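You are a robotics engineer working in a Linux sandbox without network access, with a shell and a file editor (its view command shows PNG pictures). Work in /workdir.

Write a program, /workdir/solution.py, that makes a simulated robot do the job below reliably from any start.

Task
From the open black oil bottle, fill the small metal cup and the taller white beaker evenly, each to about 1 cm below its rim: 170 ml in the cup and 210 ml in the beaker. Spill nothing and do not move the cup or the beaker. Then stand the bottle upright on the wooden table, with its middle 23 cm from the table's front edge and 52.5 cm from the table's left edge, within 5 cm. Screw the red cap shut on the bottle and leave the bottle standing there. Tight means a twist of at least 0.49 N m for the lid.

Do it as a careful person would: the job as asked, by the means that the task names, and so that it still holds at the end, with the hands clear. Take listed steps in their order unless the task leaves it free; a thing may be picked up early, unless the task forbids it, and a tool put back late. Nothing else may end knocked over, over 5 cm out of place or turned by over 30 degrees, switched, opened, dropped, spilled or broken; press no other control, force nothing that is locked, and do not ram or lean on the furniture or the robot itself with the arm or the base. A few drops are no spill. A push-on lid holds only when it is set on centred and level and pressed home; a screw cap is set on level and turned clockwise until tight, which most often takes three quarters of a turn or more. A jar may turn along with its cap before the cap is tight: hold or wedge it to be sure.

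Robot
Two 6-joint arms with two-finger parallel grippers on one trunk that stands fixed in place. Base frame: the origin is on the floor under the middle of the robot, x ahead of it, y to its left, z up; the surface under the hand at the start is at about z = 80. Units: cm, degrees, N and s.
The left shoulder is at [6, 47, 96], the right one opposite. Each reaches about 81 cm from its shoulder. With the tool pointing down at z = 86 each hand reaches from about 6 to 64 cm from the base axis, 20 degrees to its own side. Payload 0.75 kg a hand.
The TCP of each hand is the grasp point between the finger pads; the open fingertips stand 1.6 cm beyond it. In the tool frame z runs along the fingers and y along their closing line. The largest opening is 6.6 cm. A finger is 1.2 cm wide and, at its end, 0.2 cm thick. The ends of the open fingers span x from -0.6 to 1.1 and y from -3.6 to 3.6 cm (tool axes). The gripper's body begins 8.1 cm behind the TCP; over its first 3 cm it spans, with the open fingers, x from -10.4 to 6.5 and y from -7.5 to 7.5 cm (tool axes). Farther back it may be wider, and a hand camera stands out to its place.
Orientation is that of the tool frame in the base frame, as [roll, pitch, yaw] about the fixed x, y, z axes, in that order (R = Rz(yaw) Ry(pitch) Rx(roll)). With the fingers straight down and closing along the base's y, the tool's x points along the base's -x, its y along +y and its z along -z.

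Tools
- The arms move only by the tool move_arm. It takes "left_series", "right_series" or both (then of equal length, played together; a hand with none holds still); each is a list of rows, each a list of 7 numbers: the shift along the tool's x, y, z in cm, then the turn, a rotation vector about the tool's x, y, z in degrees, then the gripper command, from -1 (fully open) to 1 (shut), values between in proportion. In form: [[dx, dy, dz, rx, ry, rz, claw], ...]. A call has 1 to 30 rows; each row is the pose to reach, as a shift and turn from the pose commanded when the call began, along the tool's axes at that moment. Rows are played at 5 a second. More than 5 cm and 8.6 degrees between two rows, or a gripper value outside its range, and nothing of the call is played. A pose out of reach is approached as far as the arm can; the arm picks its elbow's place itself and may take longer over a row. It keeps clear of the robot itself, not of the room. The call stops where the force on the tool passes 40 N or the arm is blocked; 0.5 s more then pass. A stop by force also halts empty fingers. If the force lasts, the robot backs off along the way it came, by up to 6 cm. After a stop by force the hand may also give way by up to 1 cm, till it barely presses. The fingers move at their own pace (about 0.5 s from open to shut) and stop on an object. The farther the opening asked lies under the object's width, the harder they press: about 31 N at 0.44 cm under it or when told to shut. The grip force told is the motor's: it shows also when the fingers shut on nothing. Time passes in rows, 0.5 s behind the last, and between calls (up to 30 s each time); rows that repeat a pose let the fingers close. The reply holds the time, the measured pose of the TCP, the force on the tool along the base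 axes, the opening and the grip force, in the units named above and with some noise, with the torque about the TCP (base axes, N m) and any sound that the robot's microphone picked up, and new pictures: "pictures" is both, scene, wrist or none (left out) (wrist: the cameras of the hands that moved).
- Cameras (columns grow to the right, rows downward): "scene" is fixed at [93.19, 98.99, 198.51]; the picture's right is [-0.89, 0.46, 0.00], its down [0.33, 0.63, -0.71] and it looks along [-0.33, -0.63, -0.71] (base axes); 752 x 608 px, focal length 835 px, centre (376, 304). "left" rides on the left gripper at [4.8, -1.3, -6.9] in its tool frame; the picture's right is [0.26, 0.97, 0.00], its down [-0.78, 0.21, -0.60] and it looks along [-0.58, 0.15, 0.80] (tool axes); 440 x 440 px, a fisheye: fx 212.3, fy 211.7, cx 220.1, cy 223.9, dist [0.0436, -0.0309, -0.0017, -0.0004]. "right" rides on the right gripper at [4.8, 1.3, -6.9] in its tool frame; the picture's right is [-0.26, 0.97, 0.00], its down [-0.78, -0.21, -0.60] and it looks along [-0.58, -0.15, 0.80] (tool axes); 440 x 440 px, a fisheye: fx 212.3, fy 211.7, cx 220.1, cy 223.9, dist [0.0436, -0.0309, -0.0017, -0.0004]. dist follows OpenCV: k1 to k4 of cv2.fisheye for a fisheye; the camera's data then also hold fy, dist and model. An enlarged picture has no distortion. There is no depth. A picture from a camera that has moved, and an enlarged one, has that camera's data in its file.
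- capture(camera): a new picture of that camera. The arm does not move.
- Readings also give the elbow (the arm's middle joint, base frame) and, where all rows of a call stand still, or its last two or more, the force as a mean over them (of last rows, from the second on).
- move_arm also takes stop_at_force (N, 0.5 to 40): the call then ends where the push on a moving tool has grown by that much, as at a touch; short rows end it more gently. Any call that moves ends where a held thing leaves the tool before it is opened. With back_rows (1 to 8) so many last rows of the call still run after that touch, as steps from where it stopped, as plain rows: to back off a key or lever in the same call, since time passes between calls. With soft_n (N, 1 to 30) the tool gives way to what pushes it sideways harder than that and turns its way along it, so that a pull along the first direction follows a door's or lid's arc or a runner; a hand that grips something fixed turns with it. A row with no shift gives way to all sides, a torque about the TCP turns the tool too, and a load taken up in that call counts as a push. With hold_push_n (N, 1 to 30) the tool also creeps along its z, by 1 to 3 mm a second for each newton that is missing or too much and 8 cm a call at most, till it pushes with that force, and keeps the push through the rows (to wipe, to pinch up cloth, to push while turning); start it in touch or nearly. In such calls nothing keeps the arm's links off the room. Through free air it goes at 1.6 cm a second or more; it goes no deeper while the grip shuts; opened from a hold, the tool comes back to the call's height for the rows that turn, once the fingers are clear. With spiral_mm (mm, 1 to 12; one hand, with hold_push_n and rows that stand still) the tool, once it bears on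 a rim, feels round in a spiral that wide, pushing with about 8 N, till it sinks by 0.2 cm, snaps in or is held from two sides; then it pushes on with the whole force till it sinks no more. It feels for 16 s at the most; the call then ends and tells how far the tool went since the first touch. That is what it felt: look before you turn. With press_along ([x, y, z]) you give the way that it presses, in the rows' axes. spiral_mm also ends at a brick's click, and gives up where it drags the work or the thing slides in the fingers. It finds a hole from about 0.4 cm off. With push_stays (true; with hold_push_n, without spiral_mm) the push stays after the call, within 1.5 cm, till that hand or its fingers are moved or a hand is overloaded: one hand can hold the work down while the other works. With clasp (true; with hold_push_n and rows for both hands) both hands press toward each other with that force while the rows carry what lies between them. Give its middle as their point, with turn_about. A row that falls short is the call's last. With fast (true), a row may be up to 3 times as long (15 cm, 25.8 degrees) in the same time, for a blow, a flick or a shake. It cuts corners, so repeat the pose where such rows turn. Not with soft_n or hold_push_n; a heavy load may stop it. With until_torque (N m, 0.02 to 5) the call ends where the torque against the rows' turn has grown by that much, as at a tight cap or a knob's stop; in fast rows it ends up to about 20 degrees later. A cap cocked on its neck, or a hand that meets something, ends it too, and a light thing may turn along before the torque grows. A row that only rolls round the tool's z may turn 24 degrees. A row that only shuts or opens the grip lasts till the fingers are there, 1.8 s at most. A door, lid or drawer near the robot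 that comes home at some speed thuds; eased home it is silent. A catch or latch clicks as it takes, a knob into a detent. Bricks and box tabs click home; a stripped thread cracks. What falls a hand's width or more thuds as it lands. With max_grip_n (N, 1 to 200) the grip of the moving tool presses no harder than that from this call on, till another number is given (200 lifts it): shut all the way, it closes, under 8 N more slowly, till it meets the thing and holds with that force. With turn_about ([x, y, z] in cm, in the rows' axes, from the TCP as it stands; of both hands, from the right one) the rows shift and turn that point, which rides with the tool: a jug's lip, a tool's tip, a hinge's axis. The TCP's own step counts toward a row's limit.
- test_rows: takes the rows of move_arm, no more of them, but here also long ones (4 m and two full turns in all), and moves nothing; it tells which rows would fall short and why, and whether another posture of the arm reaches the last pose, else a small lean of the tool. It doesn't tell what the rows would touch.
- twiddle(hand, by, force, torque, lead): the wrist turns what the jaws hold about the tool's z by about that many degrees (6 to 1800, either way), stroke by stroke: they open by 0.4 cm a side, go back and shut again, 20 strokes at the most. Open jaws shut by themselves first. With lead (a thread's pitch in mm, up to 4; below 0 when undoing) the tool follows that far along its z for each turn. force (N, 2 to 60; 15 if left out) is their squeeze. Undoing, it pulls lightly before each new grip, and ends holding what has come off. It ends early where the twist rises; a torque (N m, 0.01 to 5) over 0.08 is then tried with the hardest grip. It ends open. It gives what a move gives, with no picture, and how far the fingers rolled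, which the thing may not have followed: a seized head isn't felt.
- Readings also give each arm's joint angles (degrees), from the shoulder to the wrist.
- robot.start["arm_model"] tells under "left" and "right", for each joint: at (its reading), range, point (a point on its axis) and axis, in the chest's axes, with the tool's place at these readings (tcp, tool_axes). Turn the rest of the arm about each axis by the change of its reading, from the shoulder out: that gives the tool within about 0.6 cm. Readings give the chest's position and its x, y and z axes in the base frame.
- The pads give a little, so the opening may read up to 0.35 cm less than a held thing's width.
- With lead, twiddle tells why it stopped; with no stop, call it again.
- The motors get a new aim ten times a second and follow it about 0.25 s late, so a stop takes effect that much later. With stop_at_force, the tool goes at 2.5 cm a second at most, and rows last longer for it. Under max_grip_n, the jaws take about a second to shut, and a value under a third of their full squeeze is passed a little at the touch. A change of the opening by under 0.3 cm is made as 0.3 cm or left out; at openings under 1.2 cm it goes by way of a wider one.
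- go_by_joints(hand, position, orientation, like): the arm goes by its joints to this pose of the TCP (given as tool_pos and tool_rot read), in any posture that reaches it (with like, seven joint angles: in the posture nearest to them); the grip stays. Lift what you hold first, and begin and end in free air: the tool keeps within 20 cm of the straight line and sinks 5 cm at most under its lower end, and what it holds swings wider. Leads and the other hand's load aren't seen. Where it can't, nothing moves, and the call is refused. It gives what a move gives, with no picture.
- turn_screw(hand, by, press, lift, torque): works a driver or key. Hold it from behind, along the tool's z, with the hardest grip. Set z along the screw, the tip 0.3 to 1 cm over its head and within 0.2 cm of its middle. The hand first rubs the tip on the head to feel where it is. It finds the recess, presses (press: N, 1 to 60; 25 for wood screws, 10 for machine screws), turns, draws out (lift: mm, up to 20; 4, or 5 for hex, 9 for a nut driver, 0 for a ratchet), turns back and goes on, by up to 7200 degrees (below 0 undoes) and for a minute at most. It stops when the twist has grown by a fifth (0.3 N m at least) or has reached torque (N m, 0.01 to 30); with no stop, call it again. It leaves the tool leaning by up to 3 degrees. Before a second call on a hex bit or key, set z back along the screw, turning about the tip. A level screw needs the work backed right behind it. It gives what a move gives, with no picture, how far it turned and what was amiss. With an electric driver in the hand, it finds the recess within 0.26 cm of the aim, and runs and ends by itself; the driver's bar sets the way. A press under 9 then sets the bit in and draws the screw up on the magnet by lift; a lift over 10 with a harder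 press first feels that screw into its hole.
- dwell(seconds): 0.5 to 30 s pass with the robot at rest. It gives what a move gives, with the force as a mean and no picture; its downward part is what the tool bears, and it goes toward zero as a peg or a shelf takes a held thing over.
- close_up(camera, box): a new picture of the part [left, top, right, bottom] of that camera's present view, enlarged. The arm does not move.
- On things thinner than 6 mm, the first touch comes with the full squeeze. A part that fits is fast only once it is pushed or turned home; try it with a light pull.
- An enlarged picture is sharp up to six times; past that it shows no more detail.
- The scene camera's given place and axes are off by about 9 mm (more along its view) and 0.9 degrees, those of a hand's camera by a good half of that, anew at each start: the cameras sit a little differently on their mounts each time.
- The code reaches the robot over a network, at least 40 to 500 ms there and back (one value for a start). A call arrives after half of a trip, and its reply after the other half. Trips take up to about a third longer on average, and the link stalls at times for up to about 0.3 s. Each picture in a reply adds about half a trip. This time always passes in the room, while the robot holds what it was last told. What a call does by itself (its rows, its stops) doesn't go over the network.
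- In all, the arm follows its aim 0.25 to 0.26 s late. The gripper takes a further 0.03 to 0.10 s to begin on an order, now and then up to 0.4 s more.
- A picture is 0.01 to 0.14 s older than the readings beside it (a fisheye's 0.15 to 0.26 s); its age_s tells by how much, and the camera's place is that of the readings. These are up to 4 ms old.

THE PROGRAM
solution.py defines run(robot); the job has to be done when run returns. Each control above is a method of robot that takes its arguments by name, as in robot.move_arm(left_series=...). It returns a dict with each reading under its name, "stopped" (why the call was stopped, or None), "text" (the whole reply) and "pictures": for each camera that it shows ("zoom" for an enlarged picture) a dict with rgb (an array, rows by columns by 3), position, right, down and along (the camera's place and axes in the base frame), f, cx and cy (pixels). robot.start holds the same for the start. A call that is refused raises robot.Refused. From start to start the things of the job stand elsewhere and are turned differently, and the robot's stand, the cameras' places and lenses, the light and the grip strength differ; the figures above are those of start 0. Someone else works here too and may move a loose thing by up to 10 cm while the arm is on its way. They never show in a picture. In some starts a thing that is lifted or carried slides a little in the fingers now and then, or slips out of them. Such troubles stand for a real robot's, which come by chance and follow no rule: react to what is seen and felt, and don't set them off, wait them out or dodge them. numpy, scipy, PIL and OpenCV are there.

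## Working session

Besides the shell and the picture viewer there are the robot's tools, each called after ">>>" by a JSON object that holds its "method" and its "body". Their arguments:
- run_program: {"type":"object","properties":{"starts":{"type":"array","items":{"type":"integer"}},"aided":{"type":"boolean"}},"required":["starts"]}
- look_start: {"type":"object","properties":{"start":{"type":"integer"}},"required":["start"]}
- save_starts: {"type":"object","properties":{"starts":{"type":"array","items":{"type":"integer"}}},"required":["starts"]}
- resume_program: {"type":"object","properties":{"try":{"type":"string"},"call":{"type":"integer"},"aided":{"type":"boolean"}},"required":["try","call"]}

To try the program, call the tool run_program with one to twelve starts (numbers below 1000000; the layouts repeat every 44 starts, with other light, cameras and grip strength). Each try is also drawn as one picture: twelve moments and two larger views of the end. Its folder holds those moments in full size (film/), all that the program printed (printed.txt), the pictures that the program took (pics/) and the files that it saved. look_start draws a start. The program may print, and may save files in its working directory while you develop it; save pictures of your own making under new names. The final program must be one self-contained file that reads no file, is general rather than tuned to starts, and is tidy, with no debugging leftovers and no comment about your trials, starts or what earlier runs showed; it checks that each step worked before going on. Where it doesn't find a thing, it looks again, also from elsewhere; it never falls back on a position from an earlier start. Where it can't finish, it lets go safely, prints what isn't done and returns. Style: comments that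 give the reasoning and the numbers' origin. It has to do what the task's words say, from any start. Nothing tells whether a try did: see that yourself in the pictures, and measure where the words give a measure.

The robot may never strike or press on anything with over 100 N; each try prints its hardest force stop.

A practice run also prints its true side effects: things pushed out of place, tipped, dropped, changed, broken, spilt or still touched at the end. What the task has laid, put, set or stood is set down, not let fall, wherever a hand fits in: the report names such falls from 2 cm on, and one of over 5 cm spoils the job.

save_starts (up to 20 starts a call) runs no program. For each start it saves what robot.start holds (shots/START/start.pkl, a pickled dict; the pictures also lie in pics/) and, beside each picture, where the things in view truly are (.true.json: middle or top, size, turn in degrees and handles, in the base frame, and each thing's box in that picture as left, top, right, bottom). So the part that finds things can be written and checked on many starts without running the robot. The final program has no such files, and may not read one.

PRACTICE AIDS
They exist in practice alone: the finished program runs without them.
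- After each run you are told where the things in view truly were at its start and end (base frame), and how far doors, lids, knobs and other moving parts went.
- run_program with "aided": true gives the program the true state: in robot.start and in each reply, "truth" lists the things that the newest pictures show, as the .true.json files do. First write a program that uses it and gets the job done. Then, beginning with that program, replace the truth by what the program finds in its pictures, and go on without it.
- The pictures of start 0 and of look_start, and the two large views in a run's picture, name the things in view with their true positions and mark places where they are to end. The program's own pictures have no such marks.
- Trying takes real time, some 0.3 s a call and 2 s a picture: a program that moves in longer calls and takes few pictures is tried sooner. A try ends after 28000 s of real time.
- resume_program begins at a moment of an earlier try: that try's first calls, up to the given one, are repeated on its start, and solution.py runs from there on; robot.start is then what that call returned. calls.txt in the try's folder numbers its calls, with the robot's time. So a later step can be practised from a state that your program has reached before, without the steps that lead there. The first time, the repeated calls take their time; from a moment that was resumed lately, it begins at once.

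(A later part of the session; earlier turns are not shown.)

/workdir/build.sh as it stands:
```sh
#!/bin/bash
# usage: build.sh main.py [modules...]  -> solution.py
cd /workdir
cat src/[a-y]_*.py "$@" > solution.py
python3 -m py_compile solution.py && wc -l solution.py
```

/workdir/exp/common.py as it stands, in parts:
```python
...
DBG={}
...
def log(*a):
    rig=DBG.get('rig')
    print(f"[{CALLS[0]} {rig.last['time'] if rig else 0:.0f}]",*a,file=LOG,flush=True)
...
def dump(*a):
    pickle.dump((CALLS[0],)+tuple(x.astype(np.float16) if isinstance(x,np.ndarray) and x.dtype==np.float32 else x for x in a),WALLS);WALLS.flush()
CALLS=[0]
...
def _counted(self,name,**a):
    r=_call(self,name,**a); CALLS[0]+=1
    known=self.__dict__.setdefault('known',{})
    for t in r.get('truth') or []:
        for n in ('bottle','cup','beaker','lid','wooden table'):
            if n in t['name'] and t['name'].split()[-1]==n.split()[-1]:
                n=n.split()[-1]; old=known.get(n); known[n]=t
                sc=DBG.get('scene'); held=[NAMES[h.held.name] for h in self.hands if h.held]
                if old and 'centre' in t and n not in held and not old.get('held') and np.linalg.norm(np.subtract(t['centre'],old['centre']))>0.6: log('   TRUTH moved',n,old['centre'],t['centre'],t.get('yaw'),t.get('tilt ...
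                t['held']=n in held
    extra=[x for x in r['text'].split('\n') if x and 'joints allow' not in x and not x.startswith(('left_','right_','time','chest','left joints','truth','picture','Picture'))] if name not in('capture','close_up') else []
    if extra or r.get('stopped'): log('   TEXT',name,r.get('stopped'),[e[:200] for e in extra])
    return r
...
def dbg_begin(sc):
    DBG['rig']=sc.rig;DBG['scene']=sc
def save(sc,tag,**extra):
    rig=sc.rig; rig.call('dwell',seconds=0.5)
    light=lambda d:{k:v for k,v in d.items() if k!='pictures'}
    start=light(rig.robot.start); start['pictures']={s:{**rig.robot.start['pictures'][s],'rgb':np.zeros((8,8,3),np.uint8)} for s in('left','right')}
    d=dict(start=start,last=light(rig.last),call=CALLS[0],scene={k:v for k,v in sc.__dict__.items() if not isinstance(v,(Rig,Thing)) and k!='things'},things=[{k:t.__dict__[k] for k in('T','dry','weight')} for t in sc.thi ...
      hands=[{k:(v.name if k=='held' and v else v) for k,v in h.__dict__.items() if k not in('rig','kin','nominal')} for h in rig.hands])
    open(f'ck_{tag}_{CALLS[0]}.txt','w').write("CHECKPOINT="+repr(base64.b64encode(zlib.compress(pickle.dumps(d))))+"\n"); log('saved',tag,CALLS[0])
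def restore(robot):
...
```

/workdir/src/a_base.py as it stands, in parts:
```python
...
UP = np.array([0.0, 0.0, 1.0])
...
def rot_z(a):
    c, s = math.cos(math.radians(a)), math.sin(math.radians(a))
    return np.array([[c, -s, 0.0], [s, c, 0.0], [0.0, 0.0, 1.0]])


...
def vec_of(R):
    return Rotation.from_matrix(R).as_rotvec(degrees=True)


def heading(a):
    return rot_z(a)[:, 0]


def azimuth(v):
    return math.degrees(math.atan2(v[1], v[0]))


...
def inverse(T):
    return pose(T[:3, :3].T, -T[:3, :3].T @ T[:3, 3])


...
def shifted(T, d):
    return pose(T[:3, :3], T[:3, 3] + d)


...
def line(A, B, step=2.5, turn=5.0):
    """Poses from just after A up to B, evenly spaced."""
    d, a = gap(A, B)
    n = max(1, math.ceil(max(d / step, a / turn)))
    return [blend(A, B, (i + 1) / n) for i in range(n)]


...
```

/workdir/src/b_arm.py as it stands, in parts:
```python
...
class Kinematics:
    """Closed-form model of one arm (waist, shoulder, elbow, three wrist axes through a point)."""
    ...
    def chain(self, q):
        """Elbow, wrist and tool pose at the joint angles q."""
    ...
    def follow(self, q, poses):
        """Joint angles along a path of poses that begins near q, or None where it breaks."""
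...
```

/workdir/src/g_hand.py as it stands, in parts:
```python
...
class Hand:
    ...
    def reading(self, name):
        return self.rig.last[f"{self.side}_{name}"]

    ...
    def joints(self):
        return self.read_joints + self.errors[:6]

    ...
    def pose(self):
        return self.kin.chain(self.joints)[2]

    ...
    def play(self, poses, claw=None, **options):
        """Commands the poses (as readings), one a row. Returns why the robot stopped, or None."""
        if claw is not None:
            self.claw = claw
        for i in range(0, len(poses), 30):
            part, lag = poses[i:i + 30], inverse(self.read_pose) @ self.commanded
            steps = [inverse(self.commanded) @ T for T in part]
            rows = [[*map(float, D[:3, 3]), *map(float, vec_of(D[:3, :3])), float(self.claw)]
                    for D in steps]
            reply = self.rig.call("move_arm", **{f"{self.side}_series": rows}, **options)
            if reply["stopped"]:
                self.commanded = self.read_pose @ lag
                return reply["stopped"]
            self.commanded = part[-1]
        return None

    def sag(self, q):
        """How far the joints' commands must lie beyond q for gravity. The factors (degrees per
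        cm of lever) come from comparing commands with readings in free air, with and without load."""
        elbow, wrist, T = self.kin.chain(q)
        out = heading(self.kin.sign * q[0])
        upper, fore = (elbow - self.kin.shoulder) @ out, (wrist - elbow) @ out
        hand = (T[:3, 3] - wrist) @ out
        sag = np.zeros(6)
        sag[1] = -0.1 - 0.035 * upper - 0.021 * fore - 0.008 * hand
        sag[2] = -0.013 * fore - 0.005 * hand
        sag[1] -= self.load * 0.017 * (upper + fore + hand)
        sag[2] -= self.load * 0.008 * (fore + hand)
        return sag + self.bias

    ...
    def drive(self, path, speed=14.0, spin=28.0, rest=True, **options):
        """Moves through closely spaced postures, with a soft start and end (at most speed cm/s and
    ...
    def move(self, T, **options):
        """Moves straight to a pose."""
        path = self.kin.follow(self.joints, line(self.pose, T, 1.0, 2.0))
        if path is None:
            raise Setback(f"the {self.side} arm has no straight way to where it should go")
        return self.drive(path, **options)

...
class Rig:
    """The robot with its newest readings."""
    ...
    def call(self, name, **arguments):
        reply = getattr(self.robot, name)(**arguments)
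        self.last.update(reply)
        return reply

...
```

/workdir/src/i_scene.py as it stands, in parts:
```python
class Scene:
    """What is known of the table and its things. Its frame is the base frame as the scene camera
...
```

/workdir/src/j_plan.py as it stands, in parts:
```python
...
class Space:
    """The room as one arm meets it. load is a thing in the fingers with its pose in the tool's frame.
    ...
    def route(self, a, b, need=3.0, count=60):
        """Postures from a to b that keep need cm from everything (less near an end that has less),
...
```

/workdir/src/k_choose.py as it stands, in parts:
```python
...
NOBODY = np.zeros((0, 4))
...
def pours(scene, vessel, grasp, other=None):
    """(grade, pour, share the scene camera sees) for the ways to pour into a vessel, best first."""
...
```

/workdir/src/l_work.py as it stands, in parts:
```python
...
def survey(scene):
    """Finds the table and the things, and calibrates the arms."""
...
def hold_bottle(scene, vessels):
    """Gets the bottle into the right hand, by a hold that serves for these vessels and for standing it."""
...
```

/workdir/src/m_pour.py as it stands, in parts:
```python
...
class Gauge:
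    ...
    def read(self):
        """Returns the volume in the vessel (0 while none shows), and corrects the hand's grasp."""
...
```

View /workdir/runs/026_start2/film.png

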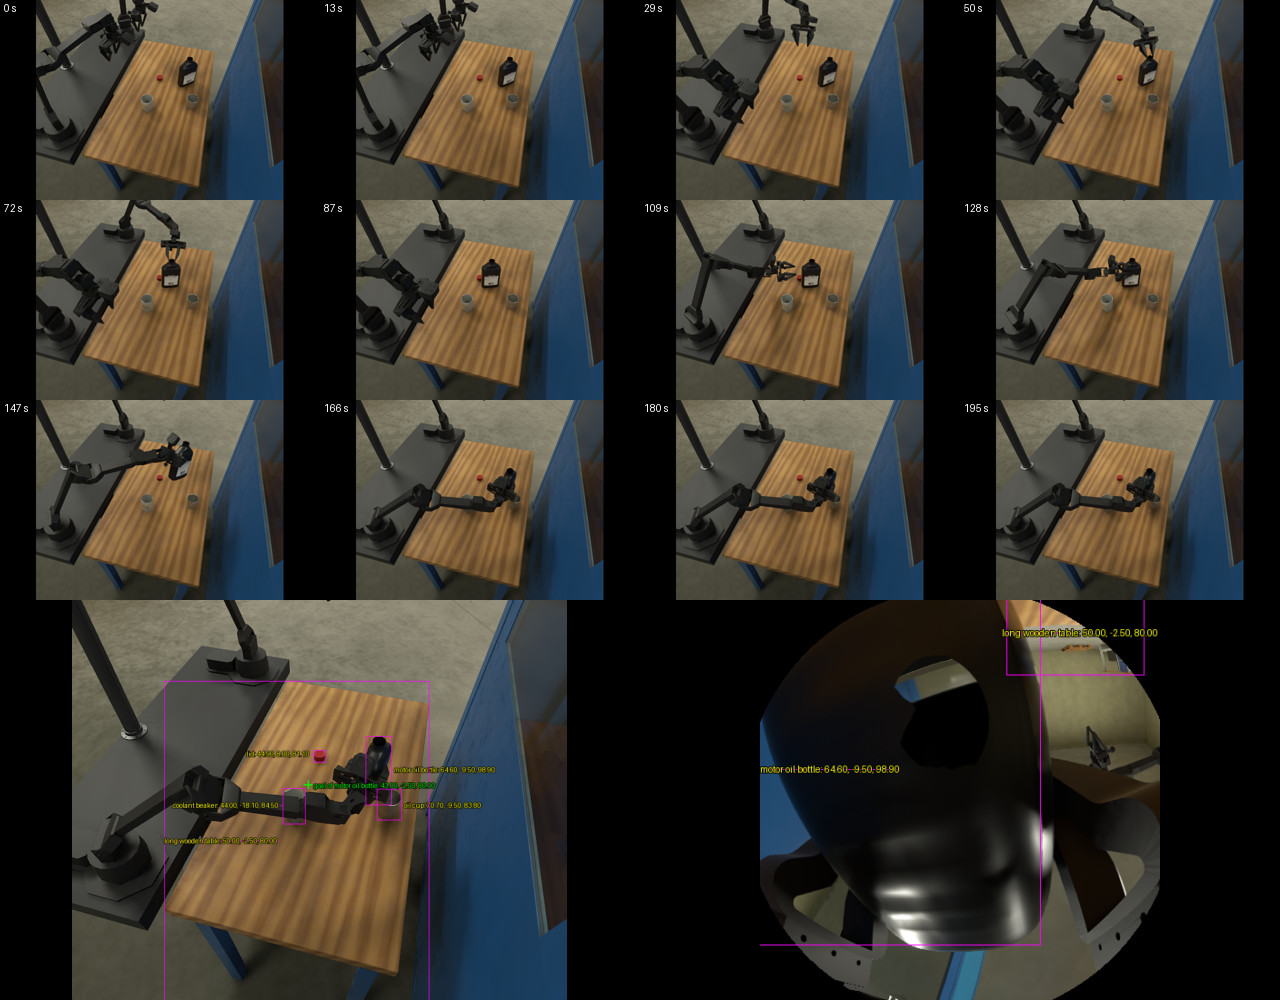

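```bash
cd /workdir && python3 - <<'EOF'
s=open('src/g_hand.py').read()
old=s[s.index("        for i in range(0, len(poses), 30):"):s.index("    def sag(self")]
new='''        # A row may be 5 cm and 8.6 degrees long at most.
        poses = [T for A, B in zip([self.commanded] + poses, poses) for T in line(A, B, 4.8, 8.3)]
        for i in range(0, len(poses), 30):
            part, lag = poses[i:i + 30], inverse(self.read_pose) @ self.commanded
            steps = [inverse(self.commanded) @ T for T in part]
            rows = [[*map(float, D[:3, 3]), *map(float, vec_of(D[:3, :3])), float(self.claw)]
                    for D in steps]
            reply = self.rig.call("move_arm", **{f"{self.side}_series": rows}, **options)
            trace(self, part)  #DBG
            if reply["stopped"]:
                reset = "now the measured one" in reply["text"]
                self.commanded = self.read_pose if reset else self.read_pose @ lag
                return reply["stopped"]
            self.commanded = part[-1]
        return None

'''
s=s.replace(old,new)
open('src/g_hand.py','w').write(s)
s=open('exp/common.py').read()
s=s.replace("'joints allow' not in x and","'joints allow' not in x and 'stops so far' not in x and x!=r.get('stopped') and")
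s+='''
MOVES=open('moves.txt','w')
def trace(h,part):
    q=h.read_joints; c=h.nominal.follow(q,part[-1:])
    print(CALLS[0],h.side[0],len(part),'q',q.round(1),'cmd-q',c and (c[0]-q).round(1),'F',h.reading('wrist_force'),'M',h.reading('torque'),'op',h.opening,'STOP' if h.rig.last['stopped'] else '',file=MOVES,flush=True)
'''
open('exp/common.py','w').write(s)
EOF
cat > exp/e31.py <<'EOF'
def run(robot):
    scene = Scene(Rig(robot)); rig = scene.rig; dbg_begin(scene)
    survey(scene)
    hold_bottle(scene,[scene.cup,scene.beaker])
    save(scene,'held')
    h=rig.right
    options = pours(scene, scene.cup, h.grasp, NOBODY)
    space = Space(scene, h, h.opening, (h.held, h.grasp))
    way=space.route(h.joints,options[0][1].path[0])
    for q in way: log(q.round(1))
    for i in range(0,len(way),1):
        log(h.drive(way[i:i+1],rest=False))
EOF
./build.sh exp/common.py exp/e31.py
```

```text
2328 solution.py
```

>>> {"method": "run_program", "body": {"starts": [1], "aided": true}}

```text
start 1: the program ran to its end; ended at 135 s after 79 calls; force stops 0; side effects: oil bottle is still touched; picture: runs/027_start1/film.png
truly, at the start (base frame, cm): motor oil bottle middle [54.9, 5.8, 91.1], turned -128.0 degrees; oil cup middle [68.4, -27.9, 83.8], turned 28.0 degrees; coolant beaker middle [42.5, -16.7, 84.5], turned -103.0 degrees; long wooden table top [50.0, -2.5, 80.0], turned 90.0 degrees
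truly, at the end (base frame, cm): motor oil bottle middle [67.1, -29.5, 101.3], turned 151.0 degrees; oil cup middle [68.4, -27.9, 83.8], turned 28.0 degrees; coolant beaker middle [42.5, -16.7, 84.5], turned -103.0 degrees; long wooden table top [50.0, -2.5, 80.0], turned 90.0 degrees
```

```bash
cd /workdir; tail -n 22 runs/027_start1/moves.txt; grep -A14 saved runs/027_start1/log.txt | cut -c1-150
```

```text
49 r 1 q [ 55.7  38.5  59.8 -57.8  40.5  69.1] cmd-q [ 0.1 -2.2 -0.5 -0.5 -0.2  0.2] F [1.6, -0.4, -4.3] M [0.05, 0.05, 0.05] op 6.59 
50 r 2 q [ 55.7  38.4  59.9 -58.1  40.4  69.5] cmd-q [ 0.  -2.1 -0.5 -0.2 -0.1 -0.2] F [3.8, 6.5, -2.2] M [-0.04, 0.15, -0.14] op 6.59 
51 r 15 q [ 60.2  26.6  71.2 -59.7  44.   72.8] cmd-q [ 0.1 -1.9 -0.5 -0.2  0.3 -0.3] F [2.3, 6.6, -1.0] M [0.01, 0.05, -0.05] op 6.59 
54 r 13 q [  67.    26.1   74.8 -100.    44.9  103.6] cmd-q [ 0.  -1.  -0.9 -0.3  0.2 -0. ] F [-0.1, 0.0, -1.6] M [0.0, 0.05, -0.02] op 6.59 
56 r 11 q [  67.5   33.9   87.  -112.3   55.7  126. ] cmd-q [ 0.  -1.3 -0.4 -0.2  0.3  0. ] F [-2.8, -2.2, -1.6] M [0.04, -0.26, -0.22] op 6.59 
58 r 8 q [  67.9   39.2   97.1 -121.7   63.9  143.1] cmd-q [ 0.1 -1.  -0.7  0.1  0.3 -0.2] F [-1.3, -2.0, -1.4] M [0.06, -0.28, -0.12] op 6.59 
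62 r 9 q [  65.1   41.4   92.8 -123.9   61.3  142.4] cmd-q [ 0.1 -1.2 -0.2 -0.2  0.3 -0.1] F [0.9, 1.3, 0.4] M [-0.02, 0.39, 0.14] op 6.59 
63 r 4 q [  65.1   41.4   93.1 -124.    61.6  142.5] cmd-q [ 0.  -1.2 -0.4 -0.1  0.2 -0.2] F [-1.8, -4.4, -0.4] M [0.01, -0.22, -0.03] op 6.59 
65 r 17 q [  58.    51.1   74.3 -125.6   52.   136.7] cmd-q [ 0.1 -1.3 -0.4 -0.1  0.3 -0. ] F [2.9, 3.5, 0.2] M [-0.09, 0.35, 0.2] op 6.59 
66 r 4 q [  58.    51.1   74.2 -125.5   52.2  136.8] cmd-q [ 0.1 -1.3 -0.4 -0.1  0.1 -0.1] F [1.9, 2.0, 0.6] M [-0.14, 0.44, 0.18] op 5.69 
67 r 8 q [  58.1   49.2   74.2 -123.8   51.2  134.5] cmd-q [ 0.  -2.4 -0.3 -0.6  0.1 -0. ] F [2.9, 3.8, -0.9] M [0.17, -0.29, -0.01] op 5.72 
69 r 3 q [  55.9   47.7   75.6 -119.6   54.7  131.6] cmd-q [-0.1 -3.9 -0.5 -0.4  0.6 -0.2] F [13.8, 18.3, -14.2] M [-0.11, 0.21, 0.36] op 5.72 
70 r 3 q [  53.5   45.4   75.9 -115.5   58.3  128.2] cmd-q [-0.1 -4.3  0.1 -0.8  0.7  0.3] F [12.6, 17.1, -14.1] M [-0.06, 0.25, 0.29] op 5.72 
71 r 3 q [  51.3   42.8   77.2 -112.    62.3  126. ] cmd-q [-0.1 -4.3  0.3 -0.7  0.6 -0.1] F [11.4, 14.0, -13.7] M [-0.03, 0.13, 0.41] op 5.72 
72 r 3 q [  48.9   39.8   79.  -108.6   65.7  123.3] cmd-q [ 0.  -3.9 -0.2 -0.4  0.7 -0.3] F [15.6, 17.0, -12.6] M [-0.03, 0.11, 0.4] op 5.72 
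73 r 3 q [  46.8   37.9   79.6 -104.5   69.6  120.1] cmd-q [-0.1 -4.2  0.1 -0.6  0.6 -0.1] F [13.9, 13.5, -11.6] M [-0.02, 0.04, 0.43] op 5.72 
74 r 3 q [  44.6   35.2   80.6 -100.3   73.2  117.2] cmd-q [-0.1 -3.8  0.3 -1.1  0.6  0. ] F [16.2, 14.7, -9.5] M [-0.03, 0.05, 0.41] op 5.72 
75 r 2 q [  42.3   35.1   79.6 -101.1   71.5  116.8] cmd-q [-0.  -1.  -1.1 -1.3  0.1 -0.3] F [-14.5, -11.1, -4.8] M [0.12, -0.01, -0.42] op 5.72 
76 r 2 q [  40.1   36.3   77.5 -101.9   69.6  116.2] cmd-q [ 0.  -1.  -1.  -1.1  0.3 -0.3] F [-15.0, -12.2, -4.2] M [0.13, -0.01, -0.41] op 5.72 
77 r 2 q [  38.    37.4   75.8 -102.7   67.8  115.5] cmd-q [-0.  -1.  -1.  -0.9  0.3 -0.4] F [-17.1, -11.5, -4.1] M [-0.01, -0.19, -0.3] op 5.72 
78 r 2 q [  35.9   38.6   73.7 -103.    66.5  114.5] cmd-q [-0.1 -1.3 -0.6 -1.  -0.  -0.2] F [-16.9, -12.4, -3.2] M [0.15, 0.0, -0.38] op 5.72 
79 r 2 q [  33.7   39.    72.5 -103.6   64.2  113.9] cmd-q [-0.1 -1.  -1.  -1.   0.4 -0.2] F [-17.8, -11.3, -4.2] M [-0.15, -0.2, -0.28] op 5.72 
[68 121] saved held 68
[68 121] [  55.3   46.8   75.7 -117.3   55.7  132. ]
[68 121] [  53.    44.4   76.8 -113.5   59.4  129.1]
[68 121] [  50.8   42.1   77.9 -109.7   63.1  126.2]
[68 121] [  48.5   39.8   79.1 -105.9   66.8  123.4]
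[68 121] [  46.3   37.5   80.2 -102.1   70.4  120.5]
[68 121] [ 44.   35.2  81.3 -98.3  74.1 117.7]
[68 121] [ 41.8  35.9  79.6 -98.8  72.3 117. ]
[68 121] [ 39.7  36.7  77.9 -99.3  70.6 116.3]
[68 121] [ 37.5  37.5  76.2 -99.9  68.8 115.6]
[68 121] [  35.3   38.3   74.5 -100.4   67.1  115. ]
[68 121] [  33.2   39.1   72.7 -100.9   65.3  114.3]
[69 123] None
[70 124] None
[71 126] None
```

```bash
cd /workdir && cat > exp/e32.py <<'EOF'
def run(robot):
    sc=restore(robot); rig=sc.rig; h=rig.right
    R=h.pose[:3,:3]; az0=azimuth(R[:,2])
    h.move(shifted(h.pose,14*UP),speed=3)
    out=open('speed.pkl','wb')
    def at(az,r,z,skew=25):
        Rz=rot_z(az+skew-az0)@R
        return pose(Rz,np.append((h.kin.shoulder+r*heading(az))[:2],z)+20*Rz[:,2])
    for r in (40,48,53,56):
        T=at(55,r,108,-45)
        for _ in range(3):
            if not h.move(T,speed=3): break
        log('at',r,h.joints.round())
        for name,d in (('up',8*UP),('in',-7*heading(55))):
            for speed in (2,5,8,11,14):
                res=[]
                for A in (shifted(T,d),T):
                    q0=h.joints; path=h.kin.follow(q0,line(h.pose,A,1.0,2.0))
                    stop=h.drive(path,speed=speed,rest=False)
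                    pickle.dump((r,name,speed,q0,path,h.joints,stop,h.reading('wrist_force'),h.reading('torque')),out); out.flush()
                    res.append((stop and stop[11:17], round(np.linalg.norm(h.reading('wrist_force')))))
                    for _ in range(3):
                        if not stop or not h.move(A,speed=2): break
                log(r,name,speed,res)
                if res[0][0] and res[1][0]: break
EOF
./build.sh exp/common.py runs/027_start1/ck_held_68.txt exp/e32.py
```

```text
2342 solution.py
```

>>> {"method": "resume_program", "body": {"try": "runs/027_start1", "call": 68, "aided": true}}

```text
start 1: the program ran to its end; ended at 426 s after 107 calls; force stops 31, the hardest at 40 N; side effects: oil bottle is still touched; picture: runs/028_start1/film.png
truly, at the start (base frame, cm): motor oil bottle middle [54.9, 5.8, 91.1], turned -128.0 degrees; oil cup middle [68.4, -27.9, 83.8], turned 28.0 degrees; coolant beaker middle [42.5, -16.7, 84.5], turned -103.0 degrees; long wooden table top [50.0, -2.5, 80.0], turned 90.0 degrees
truly, at the end (base frame, cm): motor oil bottle middle [58.1, 2.1, 101.1], turned -171.0 degrees; oil cup middle [68.4, -27.9, 83.8], turned 28.0 degrees; coolant beaker middle [42.5, -16.7, 84.5], turned -103.0 degrees; long wooden table top [50.0, -2.5, 80.0], turned 90.0 degrees; lid middle [41.0, 8.0, 81.1], turned 90.0 degrees
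```

```bash
cd /workdir; grep -v TEXT runs/028_start1/log.txt | cut -c1-150; grep -c TEXT runs/028_start1/log.txt;  grep TEXT runs/028_start1/log.txt | cut -c1-330 | sed -E 's/[0-9]+/N/g' | sort | uniq -c
```

```text
[72 140] at 40 [  55.   17.  104. -117.   52.  130.]
[76 156] 40 up 2 [(None, 14), (None, 2)]
[78 163] 40 up 5 [(None, 15), (None, 3)]
[80 167] 40 up 8 [(None, 14), (None, 3)]
[82 171] 40 up 11 [(None, 14), (None, 3)]
[84 175] 40 up 14 [(None, 15), (None, 3)]
[86 187] 40 in 2 [(None, 20), (None, 18)]
[88 193] 40 in 5 [(None, 20), (None, 17)]
[90 197] 40 in 8 [(None, 19), (None, 17)]
[92 201] 40 in 11 [(None, 19), (None, 17)]
[94 204] 40 in 14 [(None, 19), (None, 16)]
[95 210] at 48 [  55.   30.   82. -110.   49.  120.]
[98 224] 48 up 2 [(None, 14), (None, 3)]
[100 231] 48 up 5 [(None, 14), (None, 2)]
[102 236] 48 up 8 [(None, 14), (None, 3)]
[104 239] 48 up 11 [(None, 13), (None, 3)]
[106 243] 48 up 14 [(None, 14), (None, 2)]
[108 255] 48 in 2 [(None, 23), (None, 20)]
[110 261] 48 in 5 [(None, 22), (None, 21)]
[112 266] 48 in 8 [(None, 22), (None, 20)]
[114 269] 48 in 11 [(None, 20), (None, 20)]
[116 272] 48 in 14 [(None, 22), (None, 20)]
[117 276] at 53 [  55.   40.   64. -104.   47.  110.]
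[119 289] 53 up 2 [(None, 13), (None, 2)]
[121 296] 53 up 5 [(None, 14), (None, 3)]
[123 300] 53 up 8 [(None, 18), (None, 3)]
[125 304] 53 up 11 [(None, 19), (None, 5)]
[127 307] 53 up 14 [(None, 18), (None, 3)]
[129 319] 53 in 2 [(None, 25), (None, 25)]
[132 331] 53 in 5 [('row 5 ', 19), (None, 26)]
[135 340] 53 in 8 [('row 4 ', 21), (None, 25)]
[138 351] 53 in 11 [('row 4 ', 18), (None, 25)]
[141 360] 53 in 14 [('row 4 ', 18), (None, 25)]
[142 364] at 56 [ 55.  48.  49. -97.  45. 101.]
[147 381] 56 up 2 [(None, 32), ('row 16', 26)]
[152 392] 56 up 5 [(None, 13), ('row 4 ', 30)]
[157 400] 56 up 8 [(None, 23), ('row 3 ', 28)]
[162 407] 56 up 11 [(None, 21), ('row 2 ', 27)]
[167 414] 56 up 14 [(None, 29), ('row 2 ', 31)]
[175 426] 56 in 2 [('row 4 ', 6), ('row 4 ', 27)]
31
     31 [N N]    TEXT move_arm stopped in row N (right hand): the force on the tool passed its limit at N N (the readings are from after the stop); the commanded pose is now the measured one []
```

```bash
cd /workdir && cat > dev/t_force.py <<'EOF'
import sys,re,glob,pickle,numpy as np
exec(''.join(open(f).read() for f in sorted(glob.glob('/workdir/src/[a-y]_*.py'))))
np.set_printoptions(suppress=True,linewidth=200,precision=2)
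start=pickle.load(open('/workdir/shots/1/start.pkl','rb'))
KIN={'r':Kinematics(start,'right'),'l':Kinematics(start,'left')}
def jac(kin,q):
    T=kin.chain(q)[2]; J=np.zeros((6,6))
    for j in range(6):
        d=np.zeros(6); d[j]=0.01; B=kin.chain(q+d)[2]
        J[:3,j]=(B[:3,3]-T[:3,3])/100/np.radians(0.01); J[3:,j]=vec_of(B[:3,:3]@T[:3,:3].T)/0.01
    return J
def rows(d):
    for l in open(d+'/moves.txt'):
        a=[np.array([float(x) for x in re.split(r'[ ,]+',g.strip())]) for g in re.findall(r'\[([^\]]*)\]',l)]
        if len(a)==4: yield int(l.split()[0]),l.split()[1],*a,'STOP' in l
if __name__=='__main__':
    for n,s,q,dq,F,M,stop in rows(sys.argv[1]):
        if int(sys.argv[2])<=n<=int(sys.argv[3]):
            tau=jac(KIN[s],q).T@np.concatenate([F,M])
            print(n,q[1:3],'dq',dq,'tau',tau,'F %.0f'%np.linalg.norm(F),'STOP'*stop)
EOF
python3 dev/t_force.py runs/028_start1 73 150 | awk 'NR%3==1 || NR>54' | cut -c1-170
```

```text
73 [10.6 96. ] dq [ 0.1 -3.2 -1.1 -1.   0.2  0. ] tau [ 0.69  8.15  5.47  1.5  -1.39 -0.06] F 14 
76 [ 16.  103.9] dq [-0.1 -0.8 -0.3 -1.1  0.8  0.1] tau [-0.06 -0.44  0.1   0.16 -0.11  0.05] F 2 
79 [10.7 96.2] dq [ 0.1 -3.  -1.5 -0.1  0.6 -0.6] tau [ 0.79  8.18  5.75  1.57 -1.36 -0.06] F 14 
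82 [ 15.9 104. ] dq [ 0.2 -0.5 -0.3 -1.2  0.7  0.5] tau [-0.01 -0.92 -0.95 -0.18 -0.16  0.04] F 3 
85 [  5.5 120.2] dq [ 0.1 -2.9 -0.1 -0.6  0.6  0.2] tau [ 3.19  7.    1.06 -0.32 -3.18  0.01] F 20 
88 [ 16.1 103.8] dq [ 0.2 -0.7 -1.  -0.7  0.5  0.2] tau [-2.67  0.26  4.    1.56  1.52 -0.06] F 17 
91 [  5.6 120. ] dq [ 0.1 -2.9 -0.2 -0.6  0.7 -0.1] tau [ 2.77  6.16  0.43 -0.35 -3.21  0.07] F 19 
94 [ 15.9 104.1] dq [ 0.2 -0.5 -1.4 -0.4  0.3 -0.5] tau [-2.24  0.08  3.77  1.43  1.43 -0.06] F 16 
97 [26.7 72.7] dq [ 0.3 -3.8 -1.3  0.1  0.2 -1. ] tau [ 1.37  8.13  3.78  1.03 -1.7  -0.03] F 14 
100 [29.5 81.3] dq [ 0.1 -0.9 -0.2 -1.1  0.7  0.3] tau [ 0.2  -0.64 -0.71 -0.13 -0.32  0.05] F 2 
103 [26.5 72.7] dq [ 0.1 -3.7 -1.3 -0.5  0.2 -0.4] tau [ 0.55  8.33  5.49  1.55 -0.86 -0.08] F 13 
106 [29.6 81.1] dq [ 0.1 -0.9 -0.3 -1.1  0.8  0.1] tau [ 0.16 -0.33 -0.51 -0.04 -0.42  0.09] F 2 
109 [ 18.7 100.9] dq [ 0.  -3.4 -0.  -1.4  0.6  0.4] tau [ 2.76  7.79  0.97 -0.08 -3.7   0.07] F 22 
112 [29.5 81.8] dq [-0.  -0.8 -1.4 -0.2  0.2 -0.5] tau [-2.63  0.02  3.72  1.36  2.18 -0.07] F 20 
115 [ 19.  100.7] dq [ 0.1 -3.6 -0.  -0.6  0.8 -0.1] tau [ 2.43  8.01  1.27  0.06 -3.63  0.09] F 22 
118 [38.6 52.2] dq [ 0.1 -3.9 -1.  -1.2  0.4  0.2] tau [ 0.35  9.25  5.8   1.68 -0.17 -0.09] F 13 
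121 [39.6 63.7] dq [ 0.1 -1.  -0.3 -1.3  0.4  0.5] tau [ 0.04 -0.38 -0.61 -0.03 -0.48  0.11] F 3 
124 [39.3 52.4] dq [ 0.1 -5.2 -0.9 -0.8 -0.  -0.1] tau [ 0.82 12.28  6.42  1.96 -1.67 -0.02] F 19 
127 [39.5 63. ] dq [ 0.  -1.1 -0.3 -1.1  0.6  0.4] tau [ 0.26 -0.22 -0.45  0.   -0.53  0.11] F 3 
128 [27.2 87.1] dq [-0.  -3.7 -0.1 -1.3  0.6  0.4] tau [ 3.87  8.32  1.09 -0.07 -3.92  0.07] F 25 
129 [39.6 63.5] dq [ 0.1 -1.1 -1.3 -0.5  0.1 -0.3] tau [-2.83 -0.33  3.4   1.21  3.06 -0.08] F 25 
130 [39.1 69.7] dq [  0.3 -15.5  17.5  -7.7   3.4   9.7] tau [-2.58  1.66  3.95  1.39  2.06 -0.04] F 19 STOP
131 [25.7 86.5] dq [-0.1 -1.2  0.3 -0.2  0.5 -0. ] tau [ 1.3   5.51  2.27  0.68 -1.84  0.14] F 11 
132 [39.  62.5] dq [-0.2  0.3  0.1 -0.5  0.1  0.2] tau [-2.84  0.44  3.92  1.39  3.12 -0.07] F 26 
133 [38.3 69.3] dq [ -0.2 -13.7  18.8  -6.8   2.9   9.7] tau [-2.85  1.58  4.14  1.43  2.23 -0.09] F 21 STOP
134 [26.9 87.5] dq [ 0.  -1.4  0.1  0.1  0.1 -0.2] tau [ 0.67  5.9   2.47  0.55 -1.77 -0.04] F 11 
135 [39.4 63.2] dq [-0.1  0.4 -0.2 -0.2  0.2  0.2] tau [-2.76 -0.18  3.45  1.2   3.03 -0.09] F 25 
136 [39.2 70.2] dq [ -0.  -14.3  18.   -7.3   2.7   9.9] tau [-2.73  1.59  3.86  1.39  2.08 -0.07] F 18 STOP
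137 [27.2 87.3] dq [-0.  -1.3  0.5 -0.6  0.2  0. ] tau [ 0.52  4.76  2.05  0.64 -1.6   0.04] F 9 
138 [40.  62.5] dq [-0.1 -0.1  0.7 -0.7  0.1  0.7] tau [-3.51  0.17  3.68  1.33  3.07 -0.08] F 25 
139 [39.8 69.5] dq [ -0.  -15.   19.1  -8.    3.   10.7] tau [-2.35  0.99  3.46  1.25  2.1  -0.02] F 18 STOP
140 [26.8 88.3] dq [ 0.  -1.1 -0.1  0.2  0.3 -0.4] tau [ 0.34  5.32  2.62  0.67 -1.5  -0.04] F 9 
141 [39.6 63.3] dq [ 0.   0.4 -0.  -0.2  0.4  0.1] tau [-2.88  0.32  3.71  1.32  2.97 -0.07] F 25 
142 [47.9 48.6] dq [ 0.1 -0.9  0.7  0.1  0.6 -0.1] tau [ 2.03  3.15  0.69  0.07 -1.85 -0.04] F 12 
143 [49.2 31. ] dq [-0.1 -0.9  2.2 -1.1 -0.1  1.4] tau [-4.88 -0.37  1.98  0.31  4.47 -0.12] F 32 
144 [49.3 39.6] dq [ -0.4  -1.7  10.4 -10.9   0.2  13.8] tau [-3.81  1.51  3.24  0.91  3.62 -0.09] F 26 STOP
145 [49.2 45.2] dq [-0.1 -2.5  4.6 -6.5  0.   7.4] tau [-3.47  0.72  2.97  0.91  3.36 -0.08] F 25 STOP
146 [49.3 49.6] dq [-0.  -2.6  0.2 -0.5  0.1 -0.4] tau [ 0.81  0.83 -0.08 -0.18 -0.64 -0.06] F 5 STOP
147 [49.3 49.6] dq [-0.  -2.6  0.2 -0.5 -0.   0.2] tau [ 3.    7.98  2.45  0.76 -3.47  0.09] F 24 
148 [48.9 34.8] dq [-0.2 -1.6 -1.6  0.2  0.4 -0.7] tau [-0.73  7.15  4.92  1.48  0.88 -0.04] F 13 
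149 [48.9 36.4] dq [ -0.2  -2.1  12.6 -14.6  -0.1  19.4] tau [-4.58  1.24  3.23  0.79  4.25 -0.09] F 30 STOP
150 [49.  36.2] dq [ -0.1  -3.2  12.4 -14.7  -0.8  19.3] tau [ 0.64  0.95  0.1  -0.06 -0.81 -0.08] F 6 STOP
```

```bash
cd /workdir && grep -E "tilt |settled" runs/026_start1/log.txt | cut -c1-140 | awk 'NR%3==0 || $7>0 || /settled/' | cut -c1-150 | head -60
```

```text
[85 156]   tilt 74.00/74.01 V 0 Q 0.0 v 0.95 1.00 b 0.86 0.51 [ 0.1 -0.  -0.2  0.1] depth 7.50 [-0.8 -0.1  4. ] 74
[87 158]   tilt 74.50/74.51 V 0 Q 0.0 v 0.96 1.00 b 0.87 0.51 [ 0.  -0.1 -0.2  0.2] depth 7.50 [-0.7  0.   4. ] 74
[89 160]   tilt 74.92/74.70 V 0 Q 0.0 v 0.97 1.00 b 0.87 0.51 [ 0.  -0.1 -0.2  0.1] depth 7.50 [-0.6  0.1  4.1] 75
[91 163]   tilt 75.34/75.10 V 0 Q 0.0 v 0.95 1.00 b 0.86 0.51 [ 0.  -0.1 -0.2  0.2] depth 7.50 [-0.6  0.1  4. ] 75
[93 165]   tilt 75.78/76.01 V 0 Q 0.0 v 0.97 1.00 b 0.83 0.51 [ 0.  -0.  -0.2  0.2] depth 7.50 [-0.6  0.   3.8] 76
[95 167]   tilt 76.22/76.51 V 0 Q 0.0 v 0.97 1.00 b 0.85 0.52 [ 0.1 -0.  -0.2  0.1] depth 7.50 [-0.7  0.   3.5] 76
[97 169]   tilt 76.66/76.91 V 0 Q 0.0 v 0.95 1.00 b 0.89 0.52 [ 0.1 -0.1 -0.2  0.2] depth 7.50 [-0.7 -0.   3.5] 77
[99 171]   tilt 77.08/77.10 V 0 Q 0.0 v 0.95 1.00 b 0.90 0.51 [ 0.1 -0.  -0.2  0.2] depth 7.50 [-0.7 -0.   3.5] 77
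[101 173]   tilt 77.50/77.61 V 0 Q 0.0 v 0.96 1.00 b 0.89 0.51 [ 0.1 -0.  -0.2  0.3] depth 7.50 [-0.7 -0.1  3.4] 78
[103 175]   tilt 77.90/78.00 V 0 Q 0.0 v 0.95 1.00 b 0.86 0.51 [ 0.1 -0.1 -0.2  0.1] depth 7.50 [-0.6  0.   3.4] 78
[105 177]   tilt 78.32/78.61 V 0 Q 0.0 v 0.95 1.00 b 0.90 0.50 [ 0.1 -0.  -0.2 -0.2] depth 7.50 [-0.6  0.   3.2] 79
[107 180]   tilt 78.74/78.91 V 0 Q 0.0 v 0.95 1.00 b 0.88 0.51 [ 0.2 -0.  -0.2 -0.2] depth 7.50 [-0.7 -0.   3. ] 79
[109 182]   tilt 79.16/79.11 V 0 Q 0.0 v 0.95 1.00 b 0.88 0.51 [ 0.1 -0.  -0.2 -0.1] depth 7.50 [-0.7  0.   3. ] 79
[111 184]   tilt 79.58/79.91 V 0 Q 0.0 v 0.95 1.00 b 0.91 0.51 [ 0.1 -0.1 -0.2  0. ] depth 7.50 [-0.7  0.   2.9] 80
[113 186]   tilt 80.00/80.01 V 0 Q 0.0 v 0.96 1.00 b 0.91 0.51 [ 0.1 -0.  -0.2 -0. ] depth 7.50 [-0.7 -0.   2.9] 80
[115 188]   tilt 80.44/80.51 V 0 Q 0.0 v 0.95 1.00 b 0.89 0.51 [ 0.1 -0.  -0.2 -0.2] depth 7.50 [-0.7 -0.   2.8] 80
[117 190]   tilt 80.86/80.91 V 0 Q 0.0 v 0.94 1.00 b 0.88 0.51 [ 0.  -0.  -0.2 -0.2] depth 7.50 [-0.7 -0.   2.7] 81
[119 192]   tilt 81.26/81.52 V 0 Q 0.0 v 0.95 1.00 b 0.92 0.50 [ 0.1 -0.  -0.1 -0.5] depth 7.50 [-0.7 -0.   2.6] 81
[121 194]   tilt 81.68/82.02 V 0 Q 0.0 v 0.95 1.00 b 0.94 0.51 [ 0.1 -0.  -0.2 -0.5] depth 7.50 [-0.7  0.   2.5] 82
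[123 196]   tilt 82.10/82.32 V 0 Q 0.0 v 0.95 1.00 b 0.88 0.50 [ 0.  -0.  -0.2 -0.3] depth 7.50 [-0.7  0.   2.6] 82
[125 198]   tilt 82.48/82.71 V 0 Q 0.0 v 0.95 1.00 b 0.90 0.50 [ 0.1 -0.  -0.2 -0.3] depth 7.50 [-0.6  0.   2.4] 83
[127 200]   tilt 82.92/83.22 V 0 Q 0.0 v 0.95 1.00 b 0.90 0.50 [ 0.1 -0.  -0.1 -0.6] depth 7.50 [-0.7  0.   2.3] 83
[129 202]   tilt 83.32/83.82 V 0 Q 0.0 v 0.95 1.00 b 0.88 0.50 [ 0.1 -0.  -0.1 -0.9] depth 7.50 [-0.7  0.   2.3] 84
[131 205]   tilt 83.76/84.22 V 0 Q 0.0 v 0.96 1.00 b 0.90 0.50 [ 0.1 -0.  -0.1 -0.7] depth 7.50 [-0.7 -0.   2.3] 84
[133 207]   tilt 84.18/84.62 V 0 Q 0.0 v 0.94 1.00 b 0.89 0.50 [ 0.1 -0.  -0.1 -0.6] depth 7.50 [-0.6  0.   2.2] 85
[135 209]   tilt 84.60/85.02 V 0 Q 0.0 v 0.95 1.00 b 0.90 0.49 [ 0.2 -0.  -0.1 -0.6] depth 7.50 [-0.7 -0.   2.2] 85
[137 211]   tilt 85.04/85.62 V 0 Q 0.0 v 0.94 1.00 b 0.90 0.50 [ 0.2 -0.  -0.1 -0.5] depth 7.50 [-0.7 -0.1  2.1] 85
[139 213]   tilt 85.44/85.92 V 0 Q 0.0 v 0.93 1.00 b 0.94 0.50 [ 0.1 -0.  -0.1 -0.7] depth 7.50 [-0.6  0.1  2.1] 86
[141 215]   tilt 85.86/86.43 V 0 Q 0.0 v 0.94 1.00 b 0.91 0.50 [ 0.1 -0.  -0.1 -1. ] depth 7.50 [-0.7  0.1  2. ] 86
[143 217]   tilt 86.28/86.83 V 0 Q 0.0 v 0.93 1.00 b 0.90 0.50 [ 0.2 -0.  -0.1 -0.6] depth 7.50 [-0.7  0.   1.9] 87
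[145 219]   tilt 86.72/87.32 V 0 Q 0.0 v 0.93 1.00 b 0.91 0.49 [ 0.2 -0.  -0.1 -0.5] depth 7.50 [-0.7  0.   1.9] 87
[147 221]   tilt 87.14/87.83 V 0 Q 0.0 v 0.94 1.00 b 0.90 0.48 [ 0.2 -0.  -0.1 -0.6] depth 7.50 [-0.7 -0.   1.8] 88
[149 224]   tilt 87.54/88.42 V 0 Q 0.0 v 0.92 1.00 b 0.88 0.49 [ 0.2 -0.  -0.1 -0.6] depth 7.50 [-0.7 -0.   1.8] 88
[151 226]   tilt 87.96/88.92 V 0 Q 0.0 v 0.93 1.00 b 0.89 0.48 [ 0.2 -0.  -0.1 -0.6] depth 7.50 [-0.8  0.1  1.5] 89
[153 228]   tilt 88.40/89.32 V 82 Q 0.0 v 0.93 1.00 b 0.90 0.48 [ 0.1 -0.  -0.2 -0.6] depth 3.98 [-0.6  0.1  1.8] 89
[155 230]   tilt 88.84/90.02 V 103 Q 9.9 v 0.90 1.00 b 0.90 0.48 [ 0.2 -0.  -0.1 -0.5] depth 3.20 [-0.7  0.1  1.5] 90
[157 232]   tilt 89.13/90.01 V 119 Q 8.7 v 0.93 1.00 b 0.90 0.48 [ 0.1 -0.  -0.1 -0.4] depth 2.60 [-0.5  0.1  1.8] 90
[159 234]   tilt 89.45/90.42 V 134 Q 7.0 v 0.94 1.00 b 0.93 0.48 [ 0.1 -0.  -0.1 -0.7] depth 2.09 [-0.7  0.   1.8] 90
[161 236]   tilt 89.65/90.91 V 149 Q 7.1 v 0.93 1.00 b 0.92 0.48 [ 0.1 -0.  -0.1 -0.6] depth 1.55 [-0.7  0.1  1.6] 91
[163 239]   tilt 89.64/90.61 V 163 Q 6.9 v 0.93 1.00 b 0.92 0.48 [ 0.1 -0.  -0.1 -0.6] depth 1.07 [-0.6  0.1  1.8] 90
[166 244] settled cup 173.3 v 0.94 1.00 b 0.90 0.50 [ 0.1 -0.  -0.1 -0.6] depth 0.74
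[183 278]   tilt 86.64/86.55 V 0 Q 0.0 v 0.98 1.00 b 0.88 0.49 [ 0.5 -0.1 -0.6 -2.4] depth 9.00 [-0.6 -0.   2.4] 86
[185 280]   tilt 87.14/87.25 V 0 Q 0.0 v 1.00 1.00 b 0.85 0.48 [ 0.5 -0.1 -0.6 -2.3] depth 9.00 [-0.7  0.   2.3] 87
[187 282]   tilt 87.54/87.65 V 0 Q 0.0 v 0.99 1.00 b 0.92 0.48 [ 0.5 -0.1 -0.6 -2.2] depth 9.00 [-0.7 -0.   2.3] 88
[189 284]   tilt 87.96/88.06 V 0 Q 0.0 v 0.96 1.00 b 0.90 0.48 [ 0.5 -0.1 -0.6 -2.2] depth 9.00 [-0.6  0.   2.4] 88
[191 287]   tilt 88.36/88.26 V 0 Q 0.0 v 0.98 1.00 b 0.90 0.48 [ 0.5 -0.1 -0.6 -2.2] depth 9.00 [-0.6  0.   2.4] 88
[193 289]   tilt 88.78/88.76 V 0 Q 0.0 v 0.96 1.00 b 0.93 0.48 [ 0.5 -0.1 -0.6 -2.1] depth 9.00 [-0.7 -0.   2.3] 89
[195 291]   tilt 89.22/89.46 V 0 Q 0.0 v 0.97 1.00 b 0.86 0.47 [ 0.5 -0.1 -0.6 -2.3] depth 9.00 [-0.7 -0.   2.3] 89
[197 293]   tilt 89.64/90.16 V 0 Q 0.0 v 0.97 1.00 b 0.90 0.48 [ 0.5 -0.1 -0.6 -2.2] depth 9.00 [-0.7 -0.1  2.2] 90
[199 295]   tilt 90.06/90.56 V 0 Q 0.0 v 0.95 1.00 b 0.87 0.48 [ 0.5 -0.1 -0.6 -2.2] depth 9.00 [-0.7 -0.   2.2] 90
[201 297]   tilt 90.48/90.76 V 0 Q 0.0 v 0.96 1.00 b 0.92 0.48 [ 0.5 -0.1 -0.6 -2.3] depth 9.00 [-0.6 -0.   2.3] 91
[203 299]   tilt 90.90/91.26 V 0 Q 0.0 v 0.96 1.00 b 0.93 0.48 [ 0.5 -0.  -0.6 -2.4] depth 9.00 [-0.6  0.   2.3] 91
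[205 302]   tilt 91.34/91.56 V 0 Q 0.0 v 0.96 1.00 b 0.93 0.47 [ 0.5 -0.1 -0.6 -2.2] depth 9.00 [-0.6  0.   2.4] 91
[207 304]   tilt 91.76/92.06 V 0 Q 0.0 v 0.96 1.00 b 0.89 0.48 [ 0.5 -0.1 -0.6 -2.2] depth 9.00 [-0.7 -0.   2.4] 92
[209 306]   tilt 92.18/92.47 V 0 Q 0.0 v 0.93 1.00 b 0.93 0.47 [ 0.5 -0.  -0.6 -2.2] depth 9.00 [-0.7  0.   2.4] 92
[211 308]   tilt 92.60/92.87 V 0 Q 0.0 v 0.95 1.00 b 0.96 0.48 [ 0.5 -0.  -0.6 -2.3] depth 9.00 [-0.7  0.   2.4] 93
[213 310]   tilt 93.02/93.47 V 0 Q 0.0 v 0.95 1.00 b 0.94 0.48 [ 0.5 -0.1 -0.6 -2.1] depth 9.00 [-0.7  0.   2.4] 93
[215 312]   tilt 93.44/93.98 V 0 Q 0.0 v 0.95 1.00 b 0.96 0.47 [ 0.5 -0.1 -0.6 -2.2] depth 9.00 [-0.6  0.   2.4] 94
[217 314]   tilt 93.86/94.17 V 111 Q 0.0 v 0.94 1.00 b 0.97 0.46 [ 0.5 -0.  -0.6 -2.2] depth 4.58 [-0.6 -0.   2.4] 94
[219 316]   tilt 94.26/94.97 V 128 Q 8.2 v 0.93 1.00 b 0.97 0.46 [ 0.5 -0.1 -0.6 -2.1] depth 3.98 [-0.6 -0.   2.3] 95
```

```bash
cd /workdir && cat > exp/e33.py <<'EOF'
def run(robot):
    sc=restore(robot); rig=sc.rig; h=rig.right
    R=h.pose[:3,:3]; az0=azimuth(R[:,2])
    h.move(shifted(h.pose,14*UP),speed=6)
    def at(az,r,z,skew=25):
        Rz=rot_z(az+skew-az0)@R
        return pose(Rz,np.append((h.kin.shoulder+r*heading(az))[:2],z)+20*Rz[:,2])
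    h.move(at(55,50,108,-30),speed=6)
    base=h.nominal.follow(h.read_joints,[h.commanded])[0]
    for j,sign,step,n in ((1,-1,0.4,14),(1,1,0.4,18),(1,-1,0.4,16),(2,-1,0.25,10),(2,1,0.25,12)):
        out=[]
        for i in range(n):
            base[j]+=sign*step; h.play([h.nominal.chain(base)[2]])
            q=h.read_joints; out.append(f'{q[j]:.2f}({base[j]-q[j]:.1f},{np.linalg.norm(h.reading("wrist_force")):.0f})')
        log(j,sign,h.joints.round(),' '.join(out))
EOF
./build.sh exp/common.py runs/027_start1/ck_held_68.txt exp/e33.py
```

```text
2332 solution.py
```

>>> {"method": "resume_program", "body": {"try": "runs/027_start1", "call": 68, "aided": true}}

```text
start 1: the program ran to its end; ended at 192 s after 72 calls; force stops 2, the hardest at 40 N; side effects: oil bottle is still touched; picture: runs/029_start1/film.png
truly, at the start (base frame, cm): motor oil bottle middle [54.9, 5.8, 91.1], turned -128.0 degrees; oil cup middle [68.4, -27.9, 83.8], turned 28.0 degrees; coolant beaker middle [42.5, -16.7, 84.5], turned -103.0 degrees; long wooden table top [50.0, -2.5, 80.0], turned 90.0 degrees
truly, at the end (base frame, cm): motor oil bottle middle [53.9, 1.7, 94.4], turned -163.0 degrees; oil cup middle [68.4, -27.9, 83.8], turned 28.0 degrees; coolant beaker middle [42.5, -16.7, 84.5], turned -103.0 degrees; long wooden table top [50.0, -2.5, 80.0], turned 90.0 degrees; lid middle [41.0, 8.0, 81.1], turned 90.0 degrees
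```

```bash
cd /workdir; cut -c1-400 runs/029_start1/log.txt
```

```text
[69 124]    TEXT move_arm stopped in row 10 (right hand): the force on the tool passed its limit at 40 N (the readings are from after the stop); the commanded pose is now the measured one []
[70 126]    TEXT move_arm stopped in row 6 (right hand): the force on the tool passed its limit at 40 N (the readings are from after the stop); the commanded pose is now the measured one []
[84 139] 1 -1 [  57.   45.   74. -116.   47.  127.] 47.44(-0.4,2) 47.43(-0.8,5) 47.40(-1.1,8) 47.39(-1.5,9) 47.39(-1.9,12) 47.39(-2.3,13) 47.36(-2.7,14) 47.30(-3.0,14) 47.15(-3.3,14) 46.59(-3.1,18) 45.97(-2.9,28) 45.56(-2.9,23) 45.26(-3.0,22) 44.95(-3.1,18)
[102 156] 1 1 [  57.   48.   74. -117.   47.  128.] 44.87(-2.6,20) 44.85(-2.2,12) 44.82(-1.8,9) 44.81(-1.4,5) 44.81(-1.0,4) 44.79(-0.5,3) 44.83(-0.2,2) 44.99(0.1,6) 45.41(0.0,7) 45.93(-0.1,3) 46.14(0.1,5) 46.67(-0.0,13) 47.11(-0.1,9) 47.32(0.1,12) 47.64(0.2,19) 47.65(0.6,18) 47.73(0.9,19) 47.83(1.2,18)
[118 171] 1 -1 [  57.   45.   74. -116.   47.  128.] 47.82(0.8,15) 47.87(0.4,8) 47.88(-0.0,6) 47.87(-0.4,2) 47.86(-0.8,12) 47.85(-1.2,14) 47.83(-1.6,15) 47.77(-1.9,17) 47.80(-2.4,12) 47.66(-2.6,21) 47.62(-3.0,25) 47.48(-3.2,22) 46.97(-3.1,17) 46.87(-3.4,18) 46.26(-3.2,19) 45.62(-3.0,25)
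[128 180] 2 -1 [  57.   45.   72. -116.   47.  127.] 73.58(0.1,16) 73.66(-0.2,16) 73.43(-0.2,13) 73.24(-0.3,13) 72.88(-0.2,14) 72.48(-0.0,11) 72.40(-0.2,12) 72.15(-0.2,13) 71.97(-0.3,14) 71.64(-0.2,14)
[140 192] 2 1 [  57.   45.   74. -116.   47.  127.] 71.51(0.2,14) 71.46(0.5,13) 71.52(0.7,21) 71.63(0.8,22) 71.59(1.1,21) 72.31(0.6,22) 72.62(0.6,22) 72.89(0.5,22) 72.91(0.8,19) 73.30(0.6,23) 73.41(0.8,21) 73.54(0.9,20)
```

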